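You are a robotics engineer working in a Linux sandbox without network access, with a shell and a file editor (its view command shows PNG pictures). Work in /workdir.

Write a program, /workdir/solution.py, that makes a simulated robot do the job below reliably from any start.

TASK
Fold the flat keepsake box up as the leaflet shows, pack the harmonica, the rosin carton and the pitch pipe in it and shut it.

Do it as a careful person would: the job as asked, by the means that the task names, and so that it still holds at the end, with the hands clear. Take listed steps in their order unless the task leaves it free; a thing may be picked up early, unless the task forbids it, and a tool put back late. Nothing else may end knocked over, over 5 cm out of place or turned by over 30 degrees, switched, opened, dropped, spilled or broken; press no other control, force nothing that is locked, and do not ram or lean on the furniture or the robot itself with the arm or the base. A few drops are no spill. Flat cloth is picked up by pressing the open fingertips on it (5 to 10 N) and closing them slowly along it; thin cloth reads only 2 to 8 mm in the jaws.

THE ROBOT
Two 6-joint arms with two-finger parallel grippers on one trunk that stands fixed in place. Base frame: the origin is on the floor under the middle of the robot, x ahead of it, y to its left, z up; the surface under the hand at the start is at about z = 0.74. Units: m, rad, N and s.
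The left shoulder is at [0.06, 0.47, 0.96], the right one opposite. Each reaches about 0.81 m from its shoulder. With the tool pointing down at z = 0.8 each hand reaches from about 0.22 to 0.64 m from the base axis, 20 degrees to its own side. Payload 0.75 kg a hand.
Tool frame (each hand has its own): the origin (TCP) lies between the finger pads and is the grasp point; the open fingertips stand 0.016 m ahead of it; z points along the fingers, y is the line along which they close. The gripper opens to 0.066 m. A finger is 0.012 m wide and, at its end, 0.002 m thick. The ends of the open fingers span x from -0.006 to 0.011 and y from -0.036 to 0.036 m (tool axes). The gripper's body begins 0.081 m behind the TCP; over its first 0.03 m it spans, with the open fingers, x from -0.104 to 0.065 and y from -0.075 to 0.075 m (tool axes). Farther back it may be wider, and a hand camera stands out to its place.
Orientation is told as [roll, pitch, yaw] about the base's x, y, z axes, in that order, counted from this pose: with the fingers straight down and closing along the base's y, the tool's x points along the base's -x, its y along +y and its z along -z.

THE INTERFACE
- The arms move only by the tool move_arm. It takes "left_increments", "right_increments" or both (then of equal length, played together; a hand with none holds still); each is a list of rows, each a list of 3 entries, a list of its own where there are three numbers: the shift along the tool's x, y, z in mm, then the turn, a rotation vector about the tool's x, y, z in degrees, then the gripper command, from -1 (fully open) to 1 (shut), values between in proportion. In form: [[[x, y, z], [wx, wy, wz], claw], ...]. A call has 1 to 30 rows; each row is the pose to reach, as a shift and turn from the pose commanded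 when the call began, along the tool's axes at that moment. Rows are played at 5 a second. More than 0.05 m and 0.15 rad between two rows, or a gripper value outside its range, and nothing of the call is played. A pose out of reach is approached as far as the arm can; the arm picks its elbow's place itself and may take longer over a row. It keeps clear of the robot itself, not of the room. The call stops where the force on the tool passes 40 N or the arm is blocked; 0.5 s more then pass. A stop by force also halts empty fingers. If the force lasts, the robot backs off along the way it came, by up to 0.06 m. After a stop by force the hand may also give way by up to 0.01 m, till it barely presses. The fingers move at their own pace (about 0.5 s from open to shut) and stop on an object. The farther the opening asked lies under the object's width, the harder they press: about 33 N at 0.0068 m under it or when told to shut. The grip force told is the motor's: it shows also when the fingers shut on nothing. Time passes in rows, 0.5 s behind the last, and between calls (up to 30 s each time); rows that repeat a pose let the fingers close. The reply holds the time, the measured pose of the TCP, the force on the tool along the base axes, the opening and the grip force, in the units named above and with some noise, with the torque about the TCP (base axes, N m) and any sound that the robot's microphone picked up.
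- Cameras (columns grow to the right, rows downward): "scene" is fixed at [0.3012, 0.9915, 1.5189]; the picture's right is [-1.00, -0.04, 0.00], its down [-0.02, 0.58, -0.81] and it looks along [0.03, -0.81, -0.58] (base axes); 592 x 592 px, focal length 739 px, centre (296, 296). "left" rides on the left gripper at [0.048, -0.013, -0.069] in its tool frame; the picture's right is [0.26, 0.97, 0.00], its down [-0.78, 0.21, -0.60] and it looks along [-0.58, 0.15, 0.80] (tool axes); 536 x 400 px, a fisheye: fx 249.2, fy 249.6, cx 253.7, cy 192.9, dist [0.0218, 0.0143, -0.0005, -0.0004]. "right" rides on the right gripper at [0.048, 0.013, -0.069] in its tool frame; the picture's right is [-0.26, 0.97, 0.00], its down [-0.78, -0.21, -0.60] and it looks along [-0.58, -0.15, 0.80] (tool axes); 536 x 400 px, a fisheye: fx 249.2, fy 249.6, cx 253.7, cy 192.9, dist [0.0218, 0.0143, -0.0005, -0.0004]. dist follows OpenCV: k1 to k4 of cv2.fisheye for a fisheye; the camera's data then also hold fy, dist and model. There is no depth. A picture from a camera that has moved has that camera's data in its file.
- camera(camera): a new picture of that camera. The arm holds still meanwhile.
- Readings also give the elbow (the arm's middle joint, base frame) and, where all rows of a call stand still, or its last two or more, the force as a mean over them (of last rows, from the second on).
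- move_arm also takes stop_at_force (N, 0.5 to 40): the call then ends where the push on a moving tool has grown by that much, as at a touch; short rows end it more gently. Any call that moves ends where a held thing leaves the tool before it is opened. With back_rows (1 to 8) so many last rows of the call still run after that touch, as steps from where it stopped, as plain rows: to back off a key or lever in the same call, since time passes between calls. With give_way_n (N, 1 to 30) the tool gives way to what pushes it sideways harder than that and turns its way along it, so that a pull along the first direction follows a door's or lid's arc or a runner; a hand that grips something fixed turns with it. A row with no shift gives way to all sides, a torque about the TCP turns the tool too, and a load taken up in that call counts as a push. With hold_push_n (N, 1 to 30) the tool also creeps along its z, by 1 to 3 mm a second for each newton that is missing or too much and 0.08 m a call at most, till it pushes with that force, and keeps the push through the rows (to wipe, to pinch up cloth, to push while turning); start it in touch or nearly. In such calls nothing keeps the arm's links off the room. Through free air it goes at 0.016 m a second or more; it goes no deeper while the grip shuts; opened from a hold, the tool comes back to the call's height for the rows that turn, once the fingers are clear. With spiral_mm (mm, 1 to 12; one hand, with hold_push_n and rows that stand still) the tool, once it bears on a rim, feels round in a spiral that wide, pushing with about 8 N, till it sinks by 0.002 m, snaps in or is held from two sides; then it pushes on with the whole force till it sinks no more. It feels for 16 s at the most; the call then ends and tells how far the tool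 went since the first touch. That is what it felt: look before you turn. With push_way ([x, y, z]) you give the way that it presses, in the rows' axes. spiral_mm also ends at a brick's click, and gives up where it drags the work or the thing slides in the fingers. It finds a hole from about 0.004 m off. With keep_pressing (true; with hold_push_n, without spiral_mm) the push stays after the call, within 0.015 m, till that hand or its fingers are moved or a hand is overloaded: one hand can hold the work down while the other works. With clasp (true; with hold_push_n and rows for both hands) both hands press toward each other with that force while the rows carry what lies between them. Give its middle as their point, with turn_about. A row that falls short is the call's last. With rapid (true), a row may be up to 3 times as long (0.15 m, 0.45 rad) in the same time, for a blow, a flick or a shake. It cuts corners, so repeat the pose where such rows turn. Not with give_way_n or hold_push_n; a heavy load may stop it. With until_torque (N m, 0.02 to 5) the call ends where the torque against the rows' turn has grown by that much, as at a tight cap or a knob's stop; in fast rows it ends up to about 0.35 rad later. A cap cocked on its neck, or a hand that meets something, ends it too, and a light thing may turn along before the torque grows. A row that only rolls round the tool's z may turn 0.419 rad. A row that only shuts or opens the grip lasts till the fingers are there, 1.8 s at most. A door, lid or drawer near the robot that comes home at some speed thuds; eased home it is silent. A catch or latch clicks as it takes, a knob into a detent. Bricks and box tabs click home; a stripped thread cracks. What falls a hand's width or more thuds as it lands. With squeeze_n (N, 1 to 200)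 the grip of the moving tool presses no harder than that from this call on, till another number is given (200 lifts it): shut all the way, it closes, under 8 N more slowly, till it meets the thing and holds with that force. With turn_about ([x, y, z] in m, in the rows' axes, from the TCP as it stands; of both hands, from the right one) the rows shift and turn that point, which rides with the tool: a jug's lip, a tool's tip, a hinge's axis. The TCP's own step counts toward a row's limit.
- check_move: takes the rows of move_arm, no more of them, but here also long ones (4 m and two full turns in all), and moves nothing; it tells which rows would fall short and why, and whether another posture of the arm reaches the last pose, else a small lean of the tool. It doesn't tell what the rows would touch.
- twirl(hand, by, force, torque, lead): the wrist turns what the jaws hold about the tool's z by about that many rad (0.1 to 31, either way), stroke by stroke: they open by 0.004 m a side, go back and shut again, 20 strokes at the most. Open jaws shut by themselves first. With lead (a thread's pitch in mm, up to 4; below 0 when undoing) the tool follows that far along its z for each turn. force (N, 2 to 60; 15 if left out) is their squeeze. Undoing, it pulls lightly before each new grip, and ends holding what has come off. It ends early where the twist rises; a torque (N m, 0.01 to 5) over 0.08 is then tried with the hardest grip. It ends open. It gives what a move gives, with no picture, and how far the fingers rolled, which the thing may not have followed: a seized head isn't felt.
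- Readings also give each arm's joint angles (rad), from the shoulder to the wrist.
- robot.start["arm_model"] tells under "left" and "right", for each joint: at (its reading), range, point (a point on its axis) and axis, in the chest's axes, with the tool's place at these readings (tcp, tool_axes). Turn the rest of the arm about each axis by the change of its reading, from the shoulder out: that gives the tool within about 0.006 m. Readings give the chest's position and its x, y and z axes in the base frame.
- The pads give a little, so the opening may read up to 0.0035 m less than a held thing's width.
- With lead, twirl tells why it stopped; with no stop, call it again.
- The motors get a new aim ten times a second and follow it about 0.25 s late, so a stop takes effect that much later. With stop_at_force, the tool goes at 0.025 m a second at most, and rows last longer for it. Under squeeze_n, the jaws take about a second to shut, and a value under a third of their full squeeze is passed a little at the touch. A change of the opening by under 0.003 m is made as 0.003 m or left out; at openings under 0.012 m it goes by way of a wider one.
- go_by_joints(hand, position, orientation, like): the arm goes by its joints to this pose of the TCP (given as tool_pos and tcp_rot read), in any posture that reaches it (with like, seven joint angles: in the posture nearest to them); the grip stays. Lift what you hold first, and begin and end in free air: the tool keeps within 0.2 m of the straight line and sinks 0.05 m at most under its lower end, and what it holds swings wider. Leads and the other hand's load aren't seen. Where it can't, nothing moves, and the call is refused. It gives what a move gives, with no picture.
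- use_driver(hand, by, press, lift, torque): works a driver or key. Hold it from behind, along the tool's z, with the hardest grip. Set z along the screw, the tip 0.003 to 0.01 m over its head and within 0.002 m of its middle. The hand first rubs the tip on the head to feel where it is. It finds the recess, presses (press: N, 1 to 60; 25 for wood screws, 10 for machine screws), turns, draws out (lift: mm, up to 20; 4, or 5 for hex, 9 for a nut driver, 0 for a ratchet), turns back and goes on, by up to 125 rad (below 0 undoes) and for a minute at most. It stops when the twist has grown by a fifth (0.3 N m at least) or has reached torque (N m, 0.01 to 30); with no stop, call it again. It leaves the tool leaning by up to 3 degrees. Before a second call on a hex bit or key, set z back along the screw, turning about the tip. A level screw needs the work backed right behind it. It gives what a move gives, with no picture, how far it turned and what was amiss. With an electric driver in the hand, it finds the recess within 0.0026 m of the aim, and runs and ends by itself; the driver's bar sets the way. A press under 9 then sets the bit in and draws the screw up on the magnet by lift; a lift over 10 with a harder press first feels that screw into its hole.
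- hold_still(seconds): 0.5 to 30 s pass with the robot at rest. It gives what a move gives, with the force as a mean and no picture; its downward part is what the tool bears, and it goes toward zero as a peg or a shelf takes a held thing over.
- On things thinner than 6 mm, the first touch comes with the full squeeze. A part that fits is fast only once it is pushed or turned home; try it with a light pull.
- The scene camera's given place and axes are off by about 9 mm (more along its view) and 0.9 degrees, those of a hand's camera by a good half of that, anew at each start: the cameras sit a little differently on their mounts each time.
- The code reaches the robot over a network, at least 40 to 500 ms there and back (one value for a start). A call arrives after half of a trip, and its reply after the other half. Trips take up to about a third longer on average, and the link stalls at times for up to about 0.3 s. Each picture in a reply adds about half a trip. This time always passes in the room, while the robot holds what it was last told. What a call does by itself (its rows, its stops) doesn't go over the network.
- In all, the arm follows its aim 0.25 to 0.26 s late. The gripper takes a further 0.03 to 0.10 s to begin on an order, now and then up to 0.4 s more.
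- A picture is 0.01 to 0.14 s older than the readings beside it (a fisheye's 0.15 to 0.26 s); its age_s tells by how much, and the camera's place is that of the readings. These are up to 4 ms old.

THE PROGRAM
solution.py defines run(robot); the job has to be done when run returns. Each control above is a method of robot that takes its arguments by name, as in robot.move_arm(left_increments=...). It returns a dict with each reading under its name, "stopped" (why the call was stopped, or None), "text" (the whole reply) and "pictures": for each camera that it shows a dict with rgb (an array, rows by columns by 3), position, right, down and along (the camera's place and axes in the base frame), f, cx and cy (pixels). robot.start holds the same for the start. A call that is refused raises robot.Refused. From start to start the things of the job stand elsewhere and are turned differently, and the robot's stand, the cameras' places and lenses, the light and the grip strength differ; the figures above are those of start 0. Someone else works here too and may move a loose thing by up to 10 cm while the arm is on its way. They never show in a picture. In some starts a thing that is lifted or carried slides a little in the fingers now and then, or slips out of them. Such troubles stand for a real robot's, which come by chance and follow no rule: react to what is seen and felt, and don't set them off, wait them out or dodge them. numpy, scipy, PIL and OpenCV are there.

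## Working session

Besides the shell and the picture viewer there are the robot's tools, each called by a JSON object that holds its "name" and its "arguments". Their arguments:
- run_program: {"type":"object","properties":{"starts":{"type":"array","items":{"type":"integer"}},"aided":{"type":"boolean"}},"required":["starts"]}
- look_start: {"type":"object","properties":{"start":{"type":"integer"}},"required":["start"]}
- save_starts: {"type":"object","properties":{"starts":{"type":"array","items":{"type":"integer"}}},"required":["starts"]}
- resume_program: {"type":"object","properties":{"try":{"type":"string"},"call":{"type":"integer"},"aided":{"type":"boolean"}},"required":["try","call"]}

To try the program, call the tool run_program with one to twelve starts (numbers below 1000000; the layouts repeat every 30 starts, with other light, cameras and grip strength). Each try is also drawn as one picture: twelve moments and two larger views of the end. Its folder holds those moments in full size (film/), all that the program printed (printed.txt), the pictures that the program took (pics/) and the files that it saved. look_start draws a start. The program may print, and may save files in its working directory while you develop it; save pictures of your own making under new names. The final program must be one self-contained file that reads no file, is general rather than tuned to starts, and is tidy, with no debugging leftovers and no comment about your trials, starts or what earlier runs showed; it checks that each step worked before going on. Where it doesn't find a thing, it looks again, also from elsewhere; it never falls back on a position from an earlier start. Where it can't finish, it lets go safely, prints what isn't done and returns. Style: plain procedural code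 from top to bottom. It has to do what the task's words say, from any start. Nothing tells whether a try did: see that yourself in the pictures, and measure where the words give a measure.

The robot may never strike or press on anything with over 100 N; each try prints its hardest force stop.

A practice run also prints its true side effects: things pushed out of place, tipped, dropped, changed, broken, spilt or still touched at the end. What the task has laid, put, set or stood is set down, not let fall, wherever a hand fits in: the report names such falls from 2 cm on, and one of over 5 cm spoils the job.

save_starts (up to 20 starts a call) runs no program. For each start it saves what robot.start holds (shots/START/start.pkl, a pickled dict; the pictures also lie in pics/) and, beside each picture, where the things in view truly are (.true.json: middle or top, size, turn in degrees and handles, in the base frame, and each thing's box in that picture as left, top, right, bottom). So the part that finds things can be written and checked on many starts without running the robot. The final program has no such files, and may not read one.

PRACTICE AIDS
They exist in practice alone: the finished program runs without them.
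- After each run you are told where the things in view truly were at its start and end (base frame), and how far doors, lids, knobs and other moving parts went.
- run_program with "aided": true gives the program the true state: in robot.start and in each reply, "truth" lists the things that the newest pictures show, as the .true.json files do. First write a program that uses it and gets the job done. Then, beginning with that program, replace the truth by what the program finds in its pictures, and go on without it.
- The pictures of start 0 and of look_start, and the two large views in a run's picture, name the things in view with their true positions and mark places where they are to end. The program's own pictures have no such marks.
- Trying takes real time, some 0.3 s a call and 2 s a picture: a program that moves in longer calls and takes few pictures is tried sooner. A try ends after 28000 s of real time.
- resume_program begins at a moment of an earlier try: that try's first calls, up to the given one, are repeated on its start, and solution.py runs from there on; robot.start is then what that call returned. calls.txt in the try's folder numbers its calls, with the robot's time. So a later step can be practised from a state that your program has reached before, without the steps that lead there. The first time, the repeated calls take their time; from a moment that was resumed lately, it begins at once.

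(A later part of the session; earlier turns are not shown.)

```bash
cd /workdir; wc -l src/*.py; cat dev/mk.sh; ls dev; cat src/1core.py
```

```text
  408 src/1core.py
  306 src/2see.py
  158 src/3cal.py
  127 src/4look.py
  106 src/5move.py
  325 src/6fold.py
  120 src/7pack.py
  161 src/8shut.py
   58 src/9run.py
 1769 total
#!/bin/bash
cd /workdir; cat src/[1-9]*.py dev/tail.py dev/$1.py > solution.py; python3 -m pyflakes solution.py 2>/dev/null | head; python3 -m py_compile solution.py
avg.npy
calib.py
calres.pkl
chain.py
dry.py
dry2.py
e1.py
e10.py
e11.py
e12.py
e13.py
e14.py
e15.py
e16.py
e17.py
e18.py
e19.py
e2.py
e20.py
e21.py
e3.py
e4.py
e5.py
e6.py
e7.py
e8.py
e9.py
ed.py
fake.py
finger.py
kin.py
layouts.py
lib0.py
lib1.py
lib2.py
mk.sh
mont.py
moved.py
odd.py
off.py
outline.py
plot.py
prim.py
rect.py
scan.py
show.sh
src_bak1
src_bak2
src_bak3
src_bak4
src_bak5
tail.py
x1.py
x2.py
x3.py
x4.py
x5.py
x6.py
x7.py
"""Fold the keepsake box, pack the harmonica, the rosin carton and the pitch pipe, and shut it.

Box frame: u runs across the box away from the robot, v toward its front wall, z up from the table.
Lengths are in m, forces in N, joint angles in rad and all other angles in degrees.
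"""
import re

import cv2
import numpy as np
from scipy.ndimage import map_coordinates
from scipy.spatial.transform import Rotation

TABLE = 0.74
CARD = 0.003
EX, EY, UP = np.eye(3)
ZERO = np.zeros(3)
HANDS = ('left', 'right')
FINGERS_DOWN = np.diag([-1.0, 1.0, -1.0])
OPEN = 0.066
TIP = np.array([0.0037, 0, 0.016])      # between the fingertips, in tool axes
WRIST = 0.2                             # from the wrist to the TCP
REACH = 0.588                           # from the shoulder to the wrist
JOINTS = [0, 1, 3, 4, 5, 6]
FRICTION = np.array([2.0, 12.6, 7.0, 3.0, 3.5, 3.5]) / 1000     # how far a joint trails its aim
SAG = np.array([0, 35, 18, 40, 10, 0]) / 1000                   # per m of lever under gravity
STIFFNESS = np.array([86, 340, 290, 22, 75, 20.0])              # N m / rad

NOW = {}        # the robot and its newest reply
ARM = {}        # per hand: kinematics, calibration and last command
BOX = {}        # 'pose' (x, y, turn) and 'folds' (angle of each panel)


# ---------------------------------------------------------------- geometry

def sin(degrees):
    return np.sin(np.radians(degrees))


def cos(degrees):
    return np.cos(np.radians(degrees))


def norm(vector):
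    return np.linalg.norm(vector)


def unit(vector):
    return vector / np.linalg.norm(vector, axis=-1, keepdims=True)


def matrix(rotvec):
    return cv2.Rodrigues(np.array(rotvec, float))[0]


def rotvec(R):
    return Rotation.from_matrix(R).as_rotvec()


def rot(axis, degrees):
    return matrix(unit(axis) * np.radians(degrees))


def down(closing):
    """The tool pointing straight down, its fingers closing along a level direction."""
    return np.array([np.cross(closing, -UP), closing, -UP]).T


def between(a, b, share):
    return a[0] + (b[0] - a[0]) * share, matrix(rotvec(b[1] @ a[1].T) * share) @ a[1]


def steps(a, b, step, turn):
    """How many rows of at most that step and turn lead from one pose to another."""
    return int(max(norm(b[0] - a[0]) / step, norm(rotvec(b[1] @ a[1].T)) / turn)) + 1


def adjust(residuals, x, spread, scale, rounds=2):
    """Robust least squares with a prior of that spread round zero; gives x and its uncertainty."""
    for _ in range(rounds):
        r = residuals(x)
        J = np.array([residuals(x + 1e-4 * step) - r for step in np.diag(spread)]).T / 1e-4
        weight = 0.25 / (scale ** 2 + r ** 2)
        covariance = np.linalg.inv(J.T @ (J * weight[:, None]) + np.eye(len(x)))
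        x = x - spread * (covariance @ (J.T @ (weight * r) + x / spread))
    return x, spread * np.sqrt(np.diag(covariance))


# ---------------------------------------------------------------- the arms

def forward(hand, q):
    """TCP position, tool axes and Jacobian at these joint angles."""
    arm = ARM[hand]
    R, shift, axes, points = np.eye(3), ZERO, [], []
    for axis, point, angle in zip(arm['axes'], arm['points'], q - arm['at']):
        axes.append(R @ axis)
        points.append(R @ point + shift)
        turn = matrix(axis * angle)
        shift, R = shift + R @ (point - turn @ point), R @ turn
    p = R @ arm['tcp'] + shift
    return p, R @ arm['tool'], np.vstack([np.cross(axes, p - points).T, np.transpose(axes)])


def inverse(hand, p, R, q):
    """Joint angles near q for a pose, and whether the arm can take them."""
    for _ in range(40):
        here, axes, J = forward(hand, q)
        error = np.r_[p - here, rotvec(R @ axes.T)]
        if abs(error).max() < 1e-5:
            break
        step = np.linalg.solve(J.T @ J + 1e-6 * np.eye(6), J.T @ error)
        q = q + step * min(1, 0.3 / abs(step).max())
    low, high = ARM[hand]['range'].T
    return q, abs(error).max() < 1e-4 and (q > low + 0.03).all() and (q < high - 0.03).all() and q[2] > 0.4


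def posture(hand, p, R):
    """Joint angles with the wrist unflipped for a true TCP pose, or None."""
    arm = ARM[hand]
    to_wrist, at_rest = p - WRIST * R[:, 2] - arm['shoulder'], arm['tcp'] - arm['shoulder']
    if norm(to_wrist) > REACH + 0.008:
        return None
    swing = arm['at'][0] + np.arctan2(at_rest[1], at_rest[0]) - np.arctan2(to_wrist[1], to_wrist[0])
    for roll in (0, 2, -2):
        q = inverse(hand, p - arm['base'], R, np.array([swing, 0.5, 1.3, 0, 1.3, roll]))[0]
        q[5] = (q[5] + np.pi) % (2 * np.pi) - np.pi
        q, good = inverse(hand, p - arm['base'], R, q)
        if good and q[4] > 0.1 and abs(q[3]) < 2:
            return q
    return None


def clear_of_trunk(p, R):
    corners = [(x, y, z) for x, side, z in ((0.028, 0.075, -0.1), (-0.028, 0.075, -0.1), (-0.104, 0.024, -0.12),
                                            (0.065, 0.03, -0.08), (0, 0.03, -0.25)) for y in (side, -side)]
    return (p[0] + corners @ R[0]).min() > 0.18


def reachable(hand, poses):
    """Whether the fingertips can go through these poses one after the other."""
    arm = ARM[hand]
    poses = [(pose[0] - pose[1] @ TIP, pose[1]) for pose in poses]
    q = posture(hand, *poses[0])
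    for p, R in poses:
        if q is None or not clear_of_trunk(p, R) or norm(p - WRIST * R[:, 2] - arm['shoulder']) > REACH + 0.008:
            return False
        q, good = inverse(hand, p - arm['base'], R, q)
        if not good or abs(q[5] - arm['offsets'][5]) > 2.95:
            return False
    return True


def read_pose(hand):
    reply = NOW['reply']
    turn = Rotation.from_euler('xyz', reply[hand + '_tcp_rot']).as_matrix()
    return np.array(reply[hand + '_tool_pos'], float), turn @ FINGERS_DOWN


def true_pose(hand):
    arm = ARM[hand]
    p, R, _ = forward(hand, arm['q'] + arm['offsets'])
    return p + arm['base'], R


def finger(side, opening):
    """The tip of one finger, in tool axes."""
    return TIP + EY * side * opening / 2


def where(hand, tip=TIP):
    p, R = true_pose(hand)
    return p + R @ tip


def width(hand):
    return NOW['reply'][hand + '_grip_width']


def force(hand):
    return np.array(NOW['reply'][hand + '_ft_force'])


def set_up(robot):
    NOW.update(robot=robot, reply=robot.start, clicked=False)
    chest = np.array(robot.start['chest position'])
    for hand in HANDS:
        model = robot.start['arm_model'][hand]
        picture = robot.start['pictures'][hand]
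        p, R = read_pose(hand)
        points = np.array(model['point'])[JOINTS] + chest
        arm = ARM[hand] = dict(
            at=np.array(model['at'])[JOINTS], range=np.array(model['range'])[JOINTS], points=points,
            axes=unit(np.array(model['axis'])[JOINTS]), shoulder=points[1], tcp=model['tcp'] + chest,
            tool=Rotation.from_matrix(np.transpose(model['tool_axes'])).as_matrix(),
            offsets=np.zeros(6), base=ZERO, bias=np.zeros(6), lag=np.zeros(6), strain=np.zeros(6),
            command=(p + 0.007 * UP, FINGERS_DOWN), opening=OPEN, carrying=False,
            mount=(R.T @ (picture['position'] - p),
                   R.T @ np.c_[picture['right'], picture['down'], picture['along']]))
        arm['q'] = arm['wanted'] = inverse(hand, p, R, arm['at'])[0]
        arm['aim'] = true_pose(hand)


# ---------------------------------------------------------------- moving

def row(point, R, opening, push=ZERO, tip=TIP):
    """One step of a move: that tip at that point, pushing with that force."""
    return point - R @ tip, R, opening, push, tip


def commands(hand, rows):
    """The poses to command so that the soft joints bring the tool where the rows want it."""
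    arm = ARM[hand]
    q, lag, result = arm['wanted'], arm['lag'], []
    for p, R, opening, push, tip in rows:
        goal, good = inverse(hand, p - arm['base'], R, q + arm['offsets'])
        if not good:
            raise RuntimeError(f'the {hand} hand cannot reach {np.round(p, 3)}')
        goal = goal - arm['offsets']
        lag, q = np.clip(lag + (goal - q) / 0.0007, -1, 1), goal
        J = forward(hand, q)[2]
        strain = (J[:3].T @ push + J[3:].T @ np.cross(R @ tip, push)) / STIFFNESS
        lag, arm['strain'] = np.clip(lag + (strain - arm['strain']) / 0.002, -1, 1), strain
        if push[2] < 0:     # in touch, the lead given against friction would add to the push
            extra = np.linalg.solve(J.T, STIFFNESS * lag * FRICTION)[2] * min(1, -push[2] / 10)
            strain = strain - (J[2] + np.cross(R @ tip, UP) @ J[3:]) * extra / STIFFNESS
        pose = forward(hand, q + strain + lag * FRICTION + SAG * J[2] + arm['bias'])[:2]
        result.append(pose + (dict(opening=opening, wanted=q, lag=lag, aim=(p, R)),))
    return result


def subdivide(plans):
    """Split the commands of both hands alike where a step is too long for one row."""
    last = {hand: ARM[hand]['command'] for hand in plans}
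    result = {hand: [] for hand in plans}
    for i in range(max(map(len, plans.values()))):
        goal = {hand: plan[min(i, len(plan) - 1)] for hand, plan in plans.items()}
        count = max(steps(last[hand], goal[hand], 0.045, 0.14) for hand in plans)
        for hand in plans:
            result[hand] += [between(last[hand], goal[hand], (k + 1) / count) + goal[hand][2:] for k in range(count)]
        last = goal
    return result


def send(plans, **options):
    """Play the first 30 commands of each plan and note the joint angles that come of it."""
    increments = {}
    for hand, plan in plans.items():
        p0, R0 = ARM[hand]['command']
        increments[hand + '_increments'] = [
            [(R0.T @ (p - p0) * 1000).tolist(), np.degrees(rotvec(R0.T @ R)).tolist(),
             float(np.clip(1 - 2 * state['opening'] / OPEN, -1, 1))] for p, R, state in plan[:30]]
    reply = NOW['reply'] = NOW['robot'].move_arm(**increments, **options)
    for hand in HANDS:
        ARM[hand]['q'] = inverse(hand, *read_pose(hand), np.array(reply[hand + '_joint angles'])[JOINTS])[0]
    NOW['clicked'] |= 'click' in reply['text']
    return reply


def slacken(hand):
    ARM[hand].update(command=read_pose(hand), wanted=ARM[hand]['q'], aim=true_pose(hand))


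def recover(moving, why):
    """A stop lets both arms go slack; one that was holding the box down takes that up again."""
    holding = {hand: dict(ARM[hand]) for hand in HANDS
               if hand not in moving and ARM[hand]['strain'].any() and f'{hand} hand' not in why}
    for hand in HANDS:
        slacken(hand)
    for hand, before in holding.items():
        plan = [between(ARM[hand]['command'], before['command'], k / 4) + (before,) for k in (1, 2, 3, 4)]
        if send(subdivide({hand: plan}))['stopped']:
            recover(HANDS, why)
        else:
            ARM[hand].update(before, q=ARM[hand]['q'])


def play(moves, free=False, **options):
    """Play the rows of one or both hands; False if a force stopped them.

    After a move through free air, what is left of the error corrects later commands.
    """
    plans, hindered = {hand: commands(hand, rows) for hand, rows in moves.items()}, 0
    while all(plans.values()):
        plans = subdivide(plans)
        reply = send(plans, **options)
        short = re.search(r'out of reach.*?row (\d+)', reply['text'])
        done, hindered = (int(short.group(1)), hindered + 1) if short else (30, hindered)
        for hand, plan in plans.items():
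            arm = ARM[hand]
            p, R, state = plan[:done][-1]
            arm.update(state, command=(p, R))
            if f'{hand} hand out of reach' in reply['text']:
                slacken(hand)
                arm['command'] = commands(hand, [arm['aim'] + (0, ZERO, TIP)])[0][:2]
        if reply['stopped']:
            recover(plans, reply['stopped'])
            if 'held thing' not in reply['stopped'] or any(ARM[hand]['carrying'] for hand in plans):
                return False
            done = max(1, int(re.search(r'row (\d+)', reply['stopped']).group(1)) - 1)
        if hindered > 12:
            raise RuntimeError('the robot is in its own way')
        plans = {hand: plan[done:] for hand, plan in plans.items()}
    if free:
        for hand in moves:
            arm = ARM[hand]
            arm['bias'] = arm['bias'] + 0.8 * np.where(abs(arm['lag']) > 0.99, arm['wanted'] - arm['q'], 0)
            arm['wanted'] = arm['q']
    return True


def path(hand, poses, step=0.025, tip=TIP, push=ZERO):
    """Rows along straight lines through poses (point, axes, opening); None keeps what was."""
    arm = ARM[hand]
    here, opening, rows = (arm['aim'][0] + arm['aim'][1] @ tip, arm['aim'][1]), arm['opening'], []
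    for point, R, asked in poses:
        goal = np.array(point, float), here[1] if R is None else R
        opening = opening if asked is None else asked
        count = steps(here, goal, step, 0.1)
        rows += [row(*between(here, goal, (k + 1) / count), opening, push, tip) for k in range(count)]
        here = goal
    return rows


def go(hand, point, R=None, opening=None, step=0.025, tip=TIP, free=False):
    return play({hand: path(hand, [(point, R, opening)], step, tip)}, free)


def stay(hand, opening=None, count=2, push=ZERO, free=False, **options):
    arm = ARM[hand]
    opening = arm['opening'] if opening is None else opening
    return play({hand: [arm['aim'] + (opening, push, TIP)] * count}, free, **options)


def arrive(hand, point, R=None, opening=None, step=0.025, tip=TIP):
    """Go to a pose in free air and take out what is left of the error."""
    return go(hand, point, R, opening, step, tip, True) and stay(hand, free=True)


def relax(hand):
    """Stop pushing: aim where the hand is."""
    ARM[hand].update(aim=true_pose(hand), wanted=ARM[hand]['q'], lag=np.zeros(6), strain=np.zeros(6))
    return stay(hand, count=3)


def press(hand, newtons):
    arm = ARM[hand]
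    return play({hand: [arm['aim'] + (arm['opening'], -UP * newtons * k / 4, TIP) for k in (1, 2, 3, 4)]})


def bear(hand, rows, target=27, **options):
    """Play rows while pressing down, and steer that press toward the target; True once it is near."""
    arm = ARM[hand]
    rows = [(p, R, opening, push - UP * arm['press'], tip) for p, R, opening, push, tip in rows]
    if play({hand: rows}, **options):
        change = np.clip(0.7 * min(target - force(hand)[2], 34 - norm(force(hand))), -7, 7)
    else:
        change, arm['overloaded'] = -5, True
    arm['press'] = np.clip(arm['press'] + change, 5, 50)
    return abs(target - force(hand)[2]) < 4


def within_reach(hand, step):
    """The same row, drawn level toward the shoulder as far as the arm's length asks."""
    p, R = step[:2]
    to_wrist = p - WRIST * R[:, 2] - ARM[hand]['shoulder']
    level = to_wrist * [1, 1, 0]
    excess = norm(level) - np.sqrt(max(REACH ** 2 - to_wrist[2] ** 2, 0.01))
    return (p - unit(level) * max(excess, 0),) + step[1:]


def lift(hand, height, opening=None):
    """Leave a touch gently and rise by that much."""
    start = where(hand)
    rows = path(hand, [(start + 0.008 * UP, None, opening)], 0.003)
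    rows += [within_reach(hand, row(start + z * UP, *rows[-1][1:3]))
             for z in np.linspace(0.008, height, int(height / 0.025) + 2)[1:]]
    return play({hand: rows})


def travel(hand, point, R, opening=None, tip=TIP, clear=0.09):
    """Rise to a clear height over the table, swing over by the joints and come down to a pose."""
    arm = ARM[hand]
    opening = arm['opening'] if opening is None else opening
    here, point = where(hand, tip), np.array(point, float)
    floor = TABLE + clear
    rows = path(hand, [(np.r_[here[:2], max(here[2], floor)], None, None)], tip=tip)
    rows = [within_reach(hand, step) for step in rows]
    top = np.r_[point[:2], max(point[2], floor)]
    first = inverse(hand, rows[-1][0] - arm['base'], rows[-1][1], arm['wanted'] + arm['offsets'])[0]
    last = posture(hand, *within_reach(hand, row(top, R, opening, tip=tip))[:2])
    if last is None:
        raise RuntimeError(f'the {hand} hand cannot get over {np.round(point, 3)}')
    count = int(abs((last - first) * [1.5, 1.5, 1.5, 1, 1, 1]).max() / 0.12) + 1
    for k in range(count):
        p, axes, _ = forward(hand, first + (last - first) * (k + 1) / count)
        p = p + arm['base']
        p[2] = max(p[2], floor - (axes @ tip)[2])
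        while k < count - 1 and not clear_of_trunk(p, axes):
            p[0] += 0.004
        rows.append(within_reach(hand, (p, axes, opening, ZERO, tip)))
    count = int((top[2] - point[2]) / 0.025) + 1
    rows += [within_reach(hand, row(top + (point - top) * (k + 1) / count, R, opening, tip=tip)) for k in range(count)]
    if not play({hand: rows}, True) and not arm['carrying']:
        raise RuntimeError(f'the {hand} hand met something on its way')


def park(hand, clear=0.2):
    side = 1 if hand == 'left' else -1
    travel(hand, [0.3, 0.3 * side if side > 0 else -0.42, TABLE + max(clear, 0.24)], FINGERS_DOWN, OPEN, clear=clear)
```

```bash
cd /workdir; cat src/2see.py src/3cal.py
```

```text
# ---------------------------------------------------------------- the box as hinged panels

SIDES = {1: 'far', -1: 'near'}
ENDS = {1: 'front', -1: 'back'}


def mirrored(half):
    return half + [(-u, v) for u, v in half[::-1]]


def list_panels():
    """Each panel's parent, a point on its hinge, the way out from the hinge, and its flat outline."""
    panels = {
        'floor': (None, (0, 0), (0, 1), mirrored([(0.0915, -0.0965), (0.0915, 0.0967)])),
        'front wall': ('floor', (0, 0.0967), (0, 1), mirrored([(0.093, 0.0967), (0.093, 0.1477)])),
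        'wall top': ('front wall', (0, 0.1477), (0, 1), mirrored([(0.0895, 0.1477), (0.0895, 0.1544)])),
        'inner wall': ('wall top', (0, 0.1544), (0, 1), mirrored(
            [(0.0895, 0.1544), (0.0864, 0.2036), (0.0676, 0.2036), (0.0676, 0.2076), (0.034, 0.2076), (0.034, 0.2036)])),
        'back wall': ('floor', (0, -0.0965), (0, -1), mirrored([(0.093, -0.0965), (0.093, -0.1475)])),
        'lid': ('back wall', (0, -0.1475), (0, -1), mirrored([(0.087, -0.1475), (0.087, -0.33)])),
        'flap': ('lid', (0, -0.33), (0, -1), mirrored([(0.08, -0.33), (0.0695, -0.372)]))}
    wall = np.array([(0.0915, -0.0932), (0.143, -0.0932), (0.143, 0.0932), (0.0915, 0.0932)])
    ear = np.array([(0.0945, 0.0932), (0.141, 0.0932), (0.141, 0.135), (0.132, 0.1525), (0.0945, 0.1525)])
    wing = np.array([(0.087, -0.154), (0.108, -0.165), (0.12, -0.18), (0.1295, -0.2), (0.1295, -0.307),
                     (0.087, -0.3225)])
    for su, side in SIDES.items():
        panels[side + ' side'] = ('floor', (su * 0.0915, 0), (su, 0), wall * [su, 1])
        panels[side + ' wing'] = ('lid', (su * 0.087, 0), (su, 0), wing * [su, 1])
        for sv, end in ENDS.items():
            panels[f'{side} {end} ear'] = (side + ' side', (0, sv * 0.0932), (0, sv), ear * [su, sv])
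    return panels


def list_rim():
    """Points round all panels: panel number, flat place, direction of the edge, distance from a corner."""
    rim = []
    for number, (_, _, _, outline) in enumerate(PANELS.values()):
        corners = np.c_[outline, np.full(len(outline), CARD / 2)]
        for a, b in zip(corners, np.roll(corners, -1, 0)):
            length = norm(b - a)
            for share in np.linspace(0, 1, int(length / 0.005) + 2)[:-1]:
                rim.append((number, a + (b - a) * share, unit(b - a), length * min(share, 1 - share)))
    return [np.array(column) for column in zip(*rim)]


PANELS = list_panels()
RIM_PANEL, RIM_PLACE, RIM_ALONG, RIM_FROM_CORNER = list_rim()


def placed(pose, folds, flat, panel):
    """Where points of the flat layout, each on its numbered panel, are on the folded box."""
    frames = {None: (rot(UP, pose[2]), np.r_[pose[:2], TABLE])}
    for name, (parent, hinge, out, _) in PANELS.items():
        R, shift = frames[parent]
        hinge, turn = np.array([*hinge, CARD / 2]), matrix(np.radians(folds[name]) * np.array([out[1], -out[0], 0]))
        frames[name] = R @ turn, shift + R @ (hinge - turn @ hinge)
    turns, shifts = (np.array([frames[name][k] for name in PANELS])[panel] for k in (0, 1))
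    return np.einsum('nij,nj->ni', turns, flat) + shifts


def box_axes():
    return rot(UP, BOX['pose'][2]).T[:2]


def at(u, v, z):
    return np.r_[BOX['pose'][:2], TABLE] + rot(UP, BOX['pose'][2]) @ [u, v, z]


# ---------------------------------------------------------------- pictures

SHADE = 0.205       # nearer than this x the trunk shades or hides the table


def project(view, points):
    x, y, z = np.moveaxis((points - view['eye']) @ view['axes'], -1, 0)
    r = np.hypot(x, y) + 1e-12
    angle = np.arctan2(r, z)
    k, square = view['dist'], angle ** 2
    angle = angle * (1 + square * (k[0] + square * (k[1] + square * (k[2] + square * k[3]))))
    return np.stack([view['cx'] + view['f'] * angle * x / r, view['cy'] + view['fy'] * angle * y / r], -1)


def sample(image, pixels):
    return map_coordinates(image, [pixels[..., 1], pixels[..., 0]], order=1)


def nudged(view, change):
    return dict(view, eye=view['eye'] + change[:3], axes=matrix(change[3:6]) @ view['axes'])


def make_view(hand, picture):
    """A hand's picture with its camera's place and a map of how yellow, as card is, each pixel looks."""
    p, R = true_pose(hand)
    eye, axes = ARM[hand]['mount']
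    rgb = picture['rgb'].astype(np.float32)
    soft = cv2.GaussianBlur(rgb, (0, 0), 1.2) + 8
    return dict(picture, hand=hand, q=ARM[hand]['q'], opening=width(hand), eye=p + R @ eye, axes=R @ axes,
                rgb=cv2.GaussianBlur(rgb, (0, 0), 0.7), yellow=np.log(soft[..., 1] / soft[..., 2]))


def take_view(hand):
    stay(hand)
    return make_view(hand, NOW['robot'].camera(camera=hand)['pictures'][hand])


def mask_fingers(view, margin):
    """Note which pixels of that hand's camera are free of its open fingers."""
    eye, axes = ARM[view['hand']]['mount']
    blade = [(0, 0, 16), (10, 0, 16), (10, 2, 16), (0, 2, 16), (-25, 6, -54), (20, 5, -34), (20, 24, -34),
             (-25, 33, -54), (20, 33, -54), (20, 6, -54)]
    root = [(x, y, z) for x, z in ((20, -28), (28, -33), (31, -42), (28, -52), (22, -80), (-25, -80), (-27, -50))
            for y in (5, 33)]
    rows, columns = np.indices(view['yellow'].shape)
    hidden = (np.hypot(columns - view['cx'], rows - view['cy']) > 272).astype(np.uint8)
    hidden[[0, -1]] = hidden[:, [0, -1]] = 1
    share = np.linspace(0, 1, 7)[:, None, None, None]
    for side in (-1, 1):
        for corners in (blade, root):
            corners = (np.array(corners) / 1000 + EY * OPEN / 2) * [1, side, 1]
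            points = (corners[:, None] * share + corners[None] * (1 - share)).reshape(-1, 3)
            pixels = project(dict(view, eye=eye, axes=axes), points)
            cv2.fillConvexPoly(hidden, cv2.convexHull(pixels.astype(np.int32)), 1)
    ARM[view['hand']]['free'] = 1 - cv2.dilate(hidden, np.ones((2 * margin + 1,) * 2, np.uint8)).astype(np.float32)


def card_votes(view):
    """+1 where a pixel shows card, -1 where it does not, 0 where it cannot tell."""
    arm = ARM[view['hand']]
    table, card = arm['yellows']
    return np.float32(np.clip(((view['yellow'] - table) / (card - table) - 0.45) * 5, -1, 1) * arm['free'])


def table_map(view, image, low, high, cell, height=CARD):
    """An image laid onto the table, rows along x and columns along y."""
    x, y = np.meshgrid(np.arange(low[0], high[0], cell), np.arange(low[1], high[1], cell), indexing='ij')
    pixels = project(view, np.dstack([x, y, np.full(x.shape, TABLE + height)])).astype(np.float32)
    return cv2.remap(image, pixels, None, cv2.INTER_LINEAR)


def paint(shape, faces):
    image = np.zeros(shape, np.uint8)
    for face in faces:
        for number in range(len(PANELS)):
            cv2.fillPoly(image, [np.round(face[RIM_PANEL == number] * 8).astype(np.int32)], 1, shift=3)
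    return image


def silhouette(view, pose, folds):
    faces = [project(view, placed(pose, folds, RIM_PLACE + z * UP, RIM_PANEL)) for z in (-CARD / 2, CARD / 2)]
    image = paint(view['yellow'].shape, faces + [(faces[0] + faces[1]) / 2])
    return cv2.morphologyEx(image, cv2.MORPH_CLOSE, np.ones((3, 3), np.uint8)).astype(np.float32), faces


def search_pose(views, pose, folds, radius, turns):
    """The pose within that radius and those turns whose shadows on the table cover the most card."""
    cell = 0.003
    size = int(2 * radius / cell)
    shifts = np.dstack(np.indices((size, size))) * cell - radius
    scores = -600 * np.linalg.norm(shifts, axis=2) - abs(turns)[:, None, None]
    for view in views:
        rays = placed(pose, folds, RIM_PLACE, RIM_PANEL) - view['eye']
        drop = np.maximum(-rays[:, 2:], 0.04)
        shadow = (view['eye'] + rays * (view['eye'][2] - TABLE - CARD) / drop)[:, :2] - pose[:2]
        shadows = [np.clip(shadow @ rot(UP, turn)[:2, :2].T, -0.5, 0.5) for turn in turns]
        low, high = np.min(shadows, (0, 1)), np.max(shadows, (0, 1))
        votes = table_map(view, card_votes(view), pose[:2] + low - radius, pose[:2] + high + radius, cell)
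        votes[:max(0, int((SHADE - pose[0] - low[0] + radius) / cell))] = 0
        for score, outline in zip(scores, shadows):
            template = paint(((high - low) / cell).astype(int), [((outline - low) / cell)[:, ::-1]])
            score += cv2.matchTemplate(votes, template.astype(np.float32), cv2.TM_CCORR)[:size, :size]
    turn, i, j = np.unravel_index(scores.argmax(), scores.shape)
    return pose + np.r_[shifts[i, j], turns[turn]]


def search_fold(views, pose, folds, name, expected, doubt):
    """The angle of one panel at which the box covers the most card."""
    angles = np.arange(max(expected - 3 * doubt, -45 if name.endswith('ear') else 0), min(expected + 3 * doubt, 120), 3)
    scores = -8 * ((angles - expected) / doubt) ** 2
    for view in views:
        votes = card_votes(view)
        scores += [(votes * silhouette(view, pose, dict(folds, **{name: angle}))[0]).sum() for angle in angles]
    return angles[scores.argmax()]


def find_edges(view, pose, folds, window):
    """The box's outline points, with the nearest step from card to no card and whether there is one."""
    image, (below, above) = silhouette(view, pose, folds)
    along = project(view, placed(pose, folds, RIM_PLACE + 0.001 * RIM_ALONG, RIM_PANEL)) - (below + above) / 2
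    out = unit(along[:, ::-1] * [1, -1] + 1e-9)
    out *= np.where(sample(image, above + 5 * out) > sample(image, above - 5 * out), -1, 1)[:, None]
    top_first = ((above - below) * out).sum(1) > 0
    edge = np.where(top_first[:, None], above, below)
    free = ARM[view['hand']]['free']
    keep = (RIM_FROM_CORNER > 0.003) & (sample(image, edge - 1.5 * out) > 0.5)
    keep &= placed(pose, folds, RIM_PLACE, RIM_PANEL)[:, 0] > SHADE
    for distance in (1.7, 5):
        keep &= sample(image, edge + distance * out) < 0.3
    for distance in (-3, 3):
        keep &= sample(free, edge + distance * out) > 0.99
    edge, out = edge[keep], out[keep]
    offsets = np.arange(-window - 4, window + 4.1, 0.5)
    lines = edge[:, None] + offsets[:, None] * out[:, None]
    votes = np.cumsum(sample(card_votes(view), lines), 1)
    step = (2 * votes[:, 8:-8] - votes[:, :-16] - votes[:, 16:]) / 16
    index = (step - 0.3 * abs(offsets[8:-8]) / window).argmax(1)
    found = step[np.arange(len(step)), index] > 0.52
    rough = edge + offsets[8 + index, None] * out
    offsets = np.arange(-4, 4.1, 0.25)
    lines = rough[:, None] + offsets[:, None] * out[:, None]
    colours = np.dstack([sample(view['rgb'][..., k], lines) for k in range(3)])
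    contrast = colours[:, :6].mean(1) - colours[:, -6:].mean(1)
    profile = (colours * contrast[:, None]).sum(2)
    slope = profile[:, :-4] - profile[:, 4:]
    slope = np.maximum(slope - 0.5 * slope.max(1, keepdims=True), 0) + 1e-9
    seen = rough + (slope @ offsets[2:-2] / slope.sum(1))[:, None] * out
    flat = RIM_PLACE[keep] + top_first[keep, None] * UP * CARD / 2
    return dict(flat=flat, panel=RIM_PANEL[keep], seen=seen, out=out, found=found)


def misses(view, pose, folds, edges):
    """By how many pixels each outline point lies off the step found for it."""
    pixels = project(view, placed(pose, folds, edges['flat'], edges['panel']))
    return ((pixels - edges['seen']) * edges['out']).sum(1) * edges['found']


def fit_box(views, pose, folds, doubts, slack=(0.001, 0.004), windows=(10, 6, 3, 3)):
    """Fit the pose and the folds that are in doubt (name: degrees) to the outline in these views."""
    spread = np.r_[0.02, 0.02, 10, list(doubts.values()), np.tile(np.repeat(slack, 3), len(views))]

    def states(x):
        changed = dict(folds, **{name: folds[name] + change for name, change in zip(doubts, x[3:])})
        return [(nudged(view, own), pose + x[:3], changed) for view, own in zip(views, x[3 + len(doubts):].reshape(-1, 6))]

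    def residuals(x):
        return np.concatenate([misses(*state, own) for state, own in zip(states(x), edges)])

    x = np.zeros(len(spread))
    for window in windows:
        edges = [find_edges(*state, window) for state in states(x)]
        x, error = adjust(residuals, x, spread, max(window / 4, 1))
    for state, own in zip(states(x), edges):
        own['found'] &= abs(misses(*state, own)) < 2
    found = np.concatenate([own['found'] for own in edges])
    cover = sum((card_votes(state[0]) * silhouette(*state)[0]).sum() for state in states(x))
    return dict(zip(('view', 'pose', 'folds'), states(x)[0]), edges=edges[0], share=found.sum() / (len(found) + 10),
                cover=cover, error=error[:3], doubts=dict(zip(doubts, error[3:])), all=list(zip(states(x), edges)))


def read_box(views, guess, doubts, turn):
    """Find the box near where it was, turned by up to that much, and measure the folds in doubt round a guess."""
    pose, folds = BOX['pose'], dict(guess)
    held = [name for name in PANELS if folds[name] == 90 or (name.endswith('ear') and folds[name] > 66)]
    bent = [name for name in PANELS if abs(folds[name]) > 2 and name not in held]
    doubts = dict(dict.fromkeys(bent, 2), **doubts)
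    for radius, turns in ((0.13, np.arange(-turn, turn + 1, 3)), (0.02, np.arange(-3, 3.1, 1.5))):
        pose = search_pose(views, pose, folds, radius, turns)
        for name, doubt in doubts.items():
            if doubt >= 8:
                folds[name] = search_fold(views, pose, folds, name, guess[name], doubt)
    return fit_box(views, pose, folds, {name: min(doubt, 10) for name, doubt in doubts.items()})


# ---------------------------------------------------------------- calibration on the flat blank

FLAT = dict.fromkeys(PANELS, 0.0)


def find_blank(view, guess, radius, turns):
    """Fit the flat blank to a view whose camera is only roughly known."""
    pose = search_pose([view], guess, FLAT, radius, turns)
    return fit_box([view], pose, FLAT, {}, (0.01, 0.06), (24, 16, 10, 6, 3, 3))


def guess_yellows(view, low, high):
    """A first idea of how yellow table and card are, from a part of the table that shows both."""
    seen = table_map(view, ARM[view['hand']]['free'], low, high, 0.004) > 0.99
    ARM[view['hand']]['yellows'] = np.percentile(table_map(view, view['yellow'], low, high, 0.004)[seen], [12, 85])


def learn_yellows(fit):
    view = fit['view']
    image = silhouette(view, fit['pose'], FLAT)[0]
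    free = ARM[view['hand']]['free'] > 0
    around = cv2.dilate(image, np.ones((31, 31))) > cv2.dilate(image, np.ones((7, 7)))
    ARM[view['hand']]['yellows'] = [np.median(view['yellow'][free & part]) for part in (around, image > 0)]


def point_camera(hand, eye, target, across, signs=(1, -1), clear=0.12):
    """Bring the camera as near to that place as the arm allows, the picture's long side along across."""
    arm = ARM[hand]
    home = np.array([0.35, 0.25 if hand == 'left' else -0.3, eye[2]])
    for share in np.linspace(0, 1, 15):
        place, options = eye + (home - eye) * share, []
        for sign in signs:
            R = down(sign * across)
            gaze, wanted = R @ unit(np.array([-0.2, 0, 1])), unit(target - place)
            R = matrix(np.cross(gaze, wanted) / np.sinc(np.arccos(min(gaze @ wanted, 1)) / np.pi)) @ R
            point = place + R @ (TIP - arm['mount'][0])
            q = posture(hand, point - R @ TIP, R)
            if reachable(hand, [(point, R)]) and q[2] > 0.55:
                options.append((abs(q - arm['q']).max(), point, R))
        if options:
            return travel(hand, *min(options, key=lambda option: option[0])[1:], OPEN, clear=clear)
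    raise RuntimeError(f'the {hand} camera cannot be pointed at {np.round(target, 2)}')


def finger_edges(opening):
    """Points on the fingers' outline in tool axes, each with a point farther along it and one inside."""
    tip, heel = np.array([[9.84, 0, 16], [0.07, 0, 16]]) / 1000
    edges = [(heel, np.array([-18, 4.97, -34]) / 1000, np.linspace(0.06, 0.8, 12)),
             (tip + 0.00189 * EY, np.array([15.9, 14.88, -14]) / 1000, np.linspace(0.1, 0.9, 12))]
    if opening > 0.06:
        edges.append((tip, heel, np.linspace(0.2, 0.8, 5)))
    points = np.array([[a + (b - a) * share, a + (b - a) * (share + 0.01), [0.002, 0.004, 0]]
                       for a, b, shares in edges for share in shares]) + [-0.0013, opening / 2, 0]
    return np.vstack([points, points * [1, -1, 1]]).transpose(1, 0, 2)


def fit_mount(hand, views):
    """Find how the camera really sits on the gripper, from the dark fingers seen against the card."""
    eye, axes = ARM[hand]['mount']
    cameras = [dict(view, eye=eye, axes=axes, light=view['rgb'][..., :2].sum(2)) for view in views]
    outlines = [finger_edges(view['opening']) for view in views]

    def measure(camera, outline, window):
        edge, ahead, inside = project(camera, outline)
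        out = unit((ahead - edge)[:, ::-1] * [1, -1])
        out *= np.sign(((edge - inside) * out).sum(1))[:, None]
        offsets = np.arange(-window - 1, window + 1.01, 0.25)
        light = sample(camera['light'], edge[:, None] + offsets[:, None] * out[:, None])
        rise = light[:, 8:] - light[:, :-8]
        weight = np.maximum(rise - 0.5 * rise.max(1, keepdims=True), 0) + 1e-9
        return edge + (weight @ offsets[4:-4] / weight.sum(1))[:, None] * out, out, rise.max(1) > 40

    def residuals(x):
        return np.concatenate([((project(nudged(camera, x), outline[0]) - seen) * out).sum(1)[found]
                               for camera, outline, (seen, out, found) in zip(cameras, outlines, marks)])

    best = (-1, None)
    for shift in np.vstack([ZERO, np.eye(3), -np.eye(3), [-1, 0, 1.5]]):
        x = np.r_[0.007 * shift, ZERO]
        for window in (20, 10, 4, 3):
            marks = [measure(nudged(camera, x), outline, window) for camera, outline in zip(cameras, outlines)]
            x = adjust(residuals, x, np.repeat([0.02, 0.012], 3), max(window / 5, 0.5), 4)[0]
        best = max(best, ((abs(residuals(x)) < 0.6).sum(), x), key=lambda entry: entry[0])
    camera = nudged(cameras[0], best[1])
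    ARM[hand]['mount'] = camera['eye'], camera['axes']
    return best[0] / sum(outline.shape[1] for outline in outlines)


def fit_arms(fits):
    """Find both arms' joint offsets and places, and the blank's pose; False if the views disagree."""
    pose = np.median([fit['pose'] for fit in fits], 0)

    def camera(fit, x):
        hand = fit['view']['hand']
        x = x[3:18] if hand == 'left' else x[18:]
        p, R, _ = forward(hand, fit['view']['q'] + x[:6])
        eye, axes = ARM[hand]['mount']
        turn = matrix(x[12:])
        return dict(fit['view'], eye=p + x[6:9] + R @ (x[9:12] + turn @ eye), axes=R @ turn @ axes)

    def residuals(x):
        return np.concatenate([misses(camera(fit, x), pose + x[:3], FLAT, fit['edges'])[fit['edges']['found']]
                               for fit in fits])

    spread = np.r_[0.03, 0.03, 5, np.tile(np.repeat([0.03, 0.03, 0.004, 0.0015, 0.01], 3), 2)]
    x = np.zeros(33)
    for scale in (30, 8, 2, 1):
        x = adjust(residuals, x, spread, scale)[0]
    misfits = [np.median(abs(misses(camera(fit, x), pose + x[:3], FLAT, fit['edges'])[fit['edges']['found']])) for fit in fits]
    note('fit arms', np.round(misfits, 1), x[3:] * 1000)
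    if sorted(misfits)[-3] > 1.8 or abs(x[[9, 10, 11, 24, 25, 26]]).max() > 0.016:
        return False
    BOX.update(pose=pose + x[:3], folds=dict(FLAT))
    for hand, own in zip(HANDS, (x[3:18], x[18:])):
        arm = ARM[hand]
        eye, axes = arm['mount']
        arm.update(offsets=own[:6], base=own[6:9], mount=(own[9:12] + matrix(own[12:]) @ eye, matrix(own[12:]) @ axes))
        p, R, _ = forward(hand, arm['wanted'] + arm['offsets'])
        arm['aim'] = p + arm['base'], R
    return True


def first_sight():
    """Find the flat blank roughly, from where the right hand stands or else from elsewhere."""
    view = make_view('right', NOW['reply']['pictures']['right'])
    mask_fingers(view, 14)
    guess_yellows(view, (0.2, -0.55), (0.55, 0.2))
    for x, y in ((0.36, -0.2), (0.4, -0.05), (0.36, -0.35), (0.45, -0.2), (0.3, -0.1)):
        for _ in range(2):
            fit = find_blank(view, np.array([0.37, -0.13, 0]), 0.26, np.arange(-60, 61, 4))
            learn_yellows(fit)
        if fit['share'] > 0.7:
            return fit['pose']
        park('left')
        point_camera('right', np.array([x - 0.05, y, TABLE + 0.38]), np.array([x, y, TABLE]), EY)
        view = take_view('right')
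        guess_yellows(view, (0.2, -0.55), (0.55, 0.2))
    raise RuntimeError('the flat box was not found')


TOURS = dict(       # the point (u, v) looked at, the eye's offset from it and height, and its turn
    right=[(0, -0.05, -0.05, 0, 0.33, 0), (0.1, 0.1, -0.12, 0.06, 0.22, -40), (0, 0.15, 0, 0.14, 0.2, -90),
           (-0.08, 0.1, 0.1, 0.04, 0.2, -100), (-0.03, -0.25, 0.08, -0.05, 0.2, -70), (0, -0.28, -0.04, -0.12, 0.2, 0),
           (0.05, -0.12, -0.1, 0.03, 0.19, 80), (0, 0.12, 0.02, 0.1, 0.22, 95), (0, 0.1, 0, 0.02, 0.2, 45),
           (0, -0.05, 0, 0.04, 0.3, 0)],
    left=[(0, 0.08, -0.03, 0.08, 0.32, 0), (0.1, 0.13, -0.12, 0.08, 0.2, -40), (0, 0.15, 0, 0.13, 0.19, -90),
          (-0.08, 0.13, 0.08, 0.08, 0.2, -100), (0, 0.16, -0.04, 0.02, 0.2, -60), (0, 0.15, -0.06, 0.15, 0.2, 0),
          (0.03, 0.15, -0.03, 0.12, 0.19, 80), (-0.04, 0.15, 0.03, 0.04, 0.22, 95), (0, 0.1, 0, 0.1, 0.27, 40)])


def survey_blank(hand, tour):
    """Views of the blank from many postures of one arm."""
    toward = 1 if hand == 'left' else -1
    fits = []
    for u, v, du, dv, height, turn in tour:
        point_camera(hand, at(u + du, v + toward * dv, height), at(u, v, 0), rot(UP, toward * turn) @ EY, (1,), 0.09)
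        view = take_view(hand)
        if not fits:
            guess_yellows(view, BOX['pose'][:2] - 0.25, BOX['pose'][:2] + 0.25)
            learn_yellows(find_blank(view, BOX['pose'], 0.13, np.arange(-30, 31, 3)))
        fit = find_blank(view, BOX['pose'], 0.13, np.arange(-30, 31, 3))
        if fit['share'] > 0.65:
            fits.append(fit)
            BOX['pose'] = fit['pose']
    return fits


def find_mount(hand):
    """Hold the fingers over the blank at several openings, and fit the camera's mount to them."""
    sign, middle = (1, 0.12) if hand == 'left' else (-1, -0.1)
    for v in (middle, middle - 0.05, middle + 0.05):
        point_camera(hand, at(0, v, 0.15), at(0, v - sign * 0.02, 0), sign * box_axes()[0], (1,))
        views = []
        for opening in (OPEN, 0.05, 0.033):
            stay(hand, opening, 3)
            views.append(take_view(hand))
        if fit_mount(hand, views) > 0.7:
            break
    mask_fingers(views[0], 4)


def calibrate():
    """Measure cameras and joints against the flat blank, since the motors' readings are degrees off."""
    BOX.update(pose=first_sight(), folds=dict(FLAT))
    for turn in range(3):       # the views disagree if the blank is moved between them
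        fits = []
        for hand, other in (HANDS[::-1], HANDS):
            park(other)
            if turn == 0:
                find_mount(hand)
            own = survey_blank(hand, TOURS[hand])
            if len(own) < 6:
                own += survey_blank(hand, [(u, v, du, dv + 0.03, height + 0.08, spin + 15)
                                           for u, v, du, dv, height, spin in TOURS[hand]])
            if len(own) < 4:
                raise RuntimeError(f'the {hand} camera does not see the flat box well enough')
            fits += own
        if fit_arms(fits):
            return
    raise RuntimeError('the cameras could not be calibrated')
```

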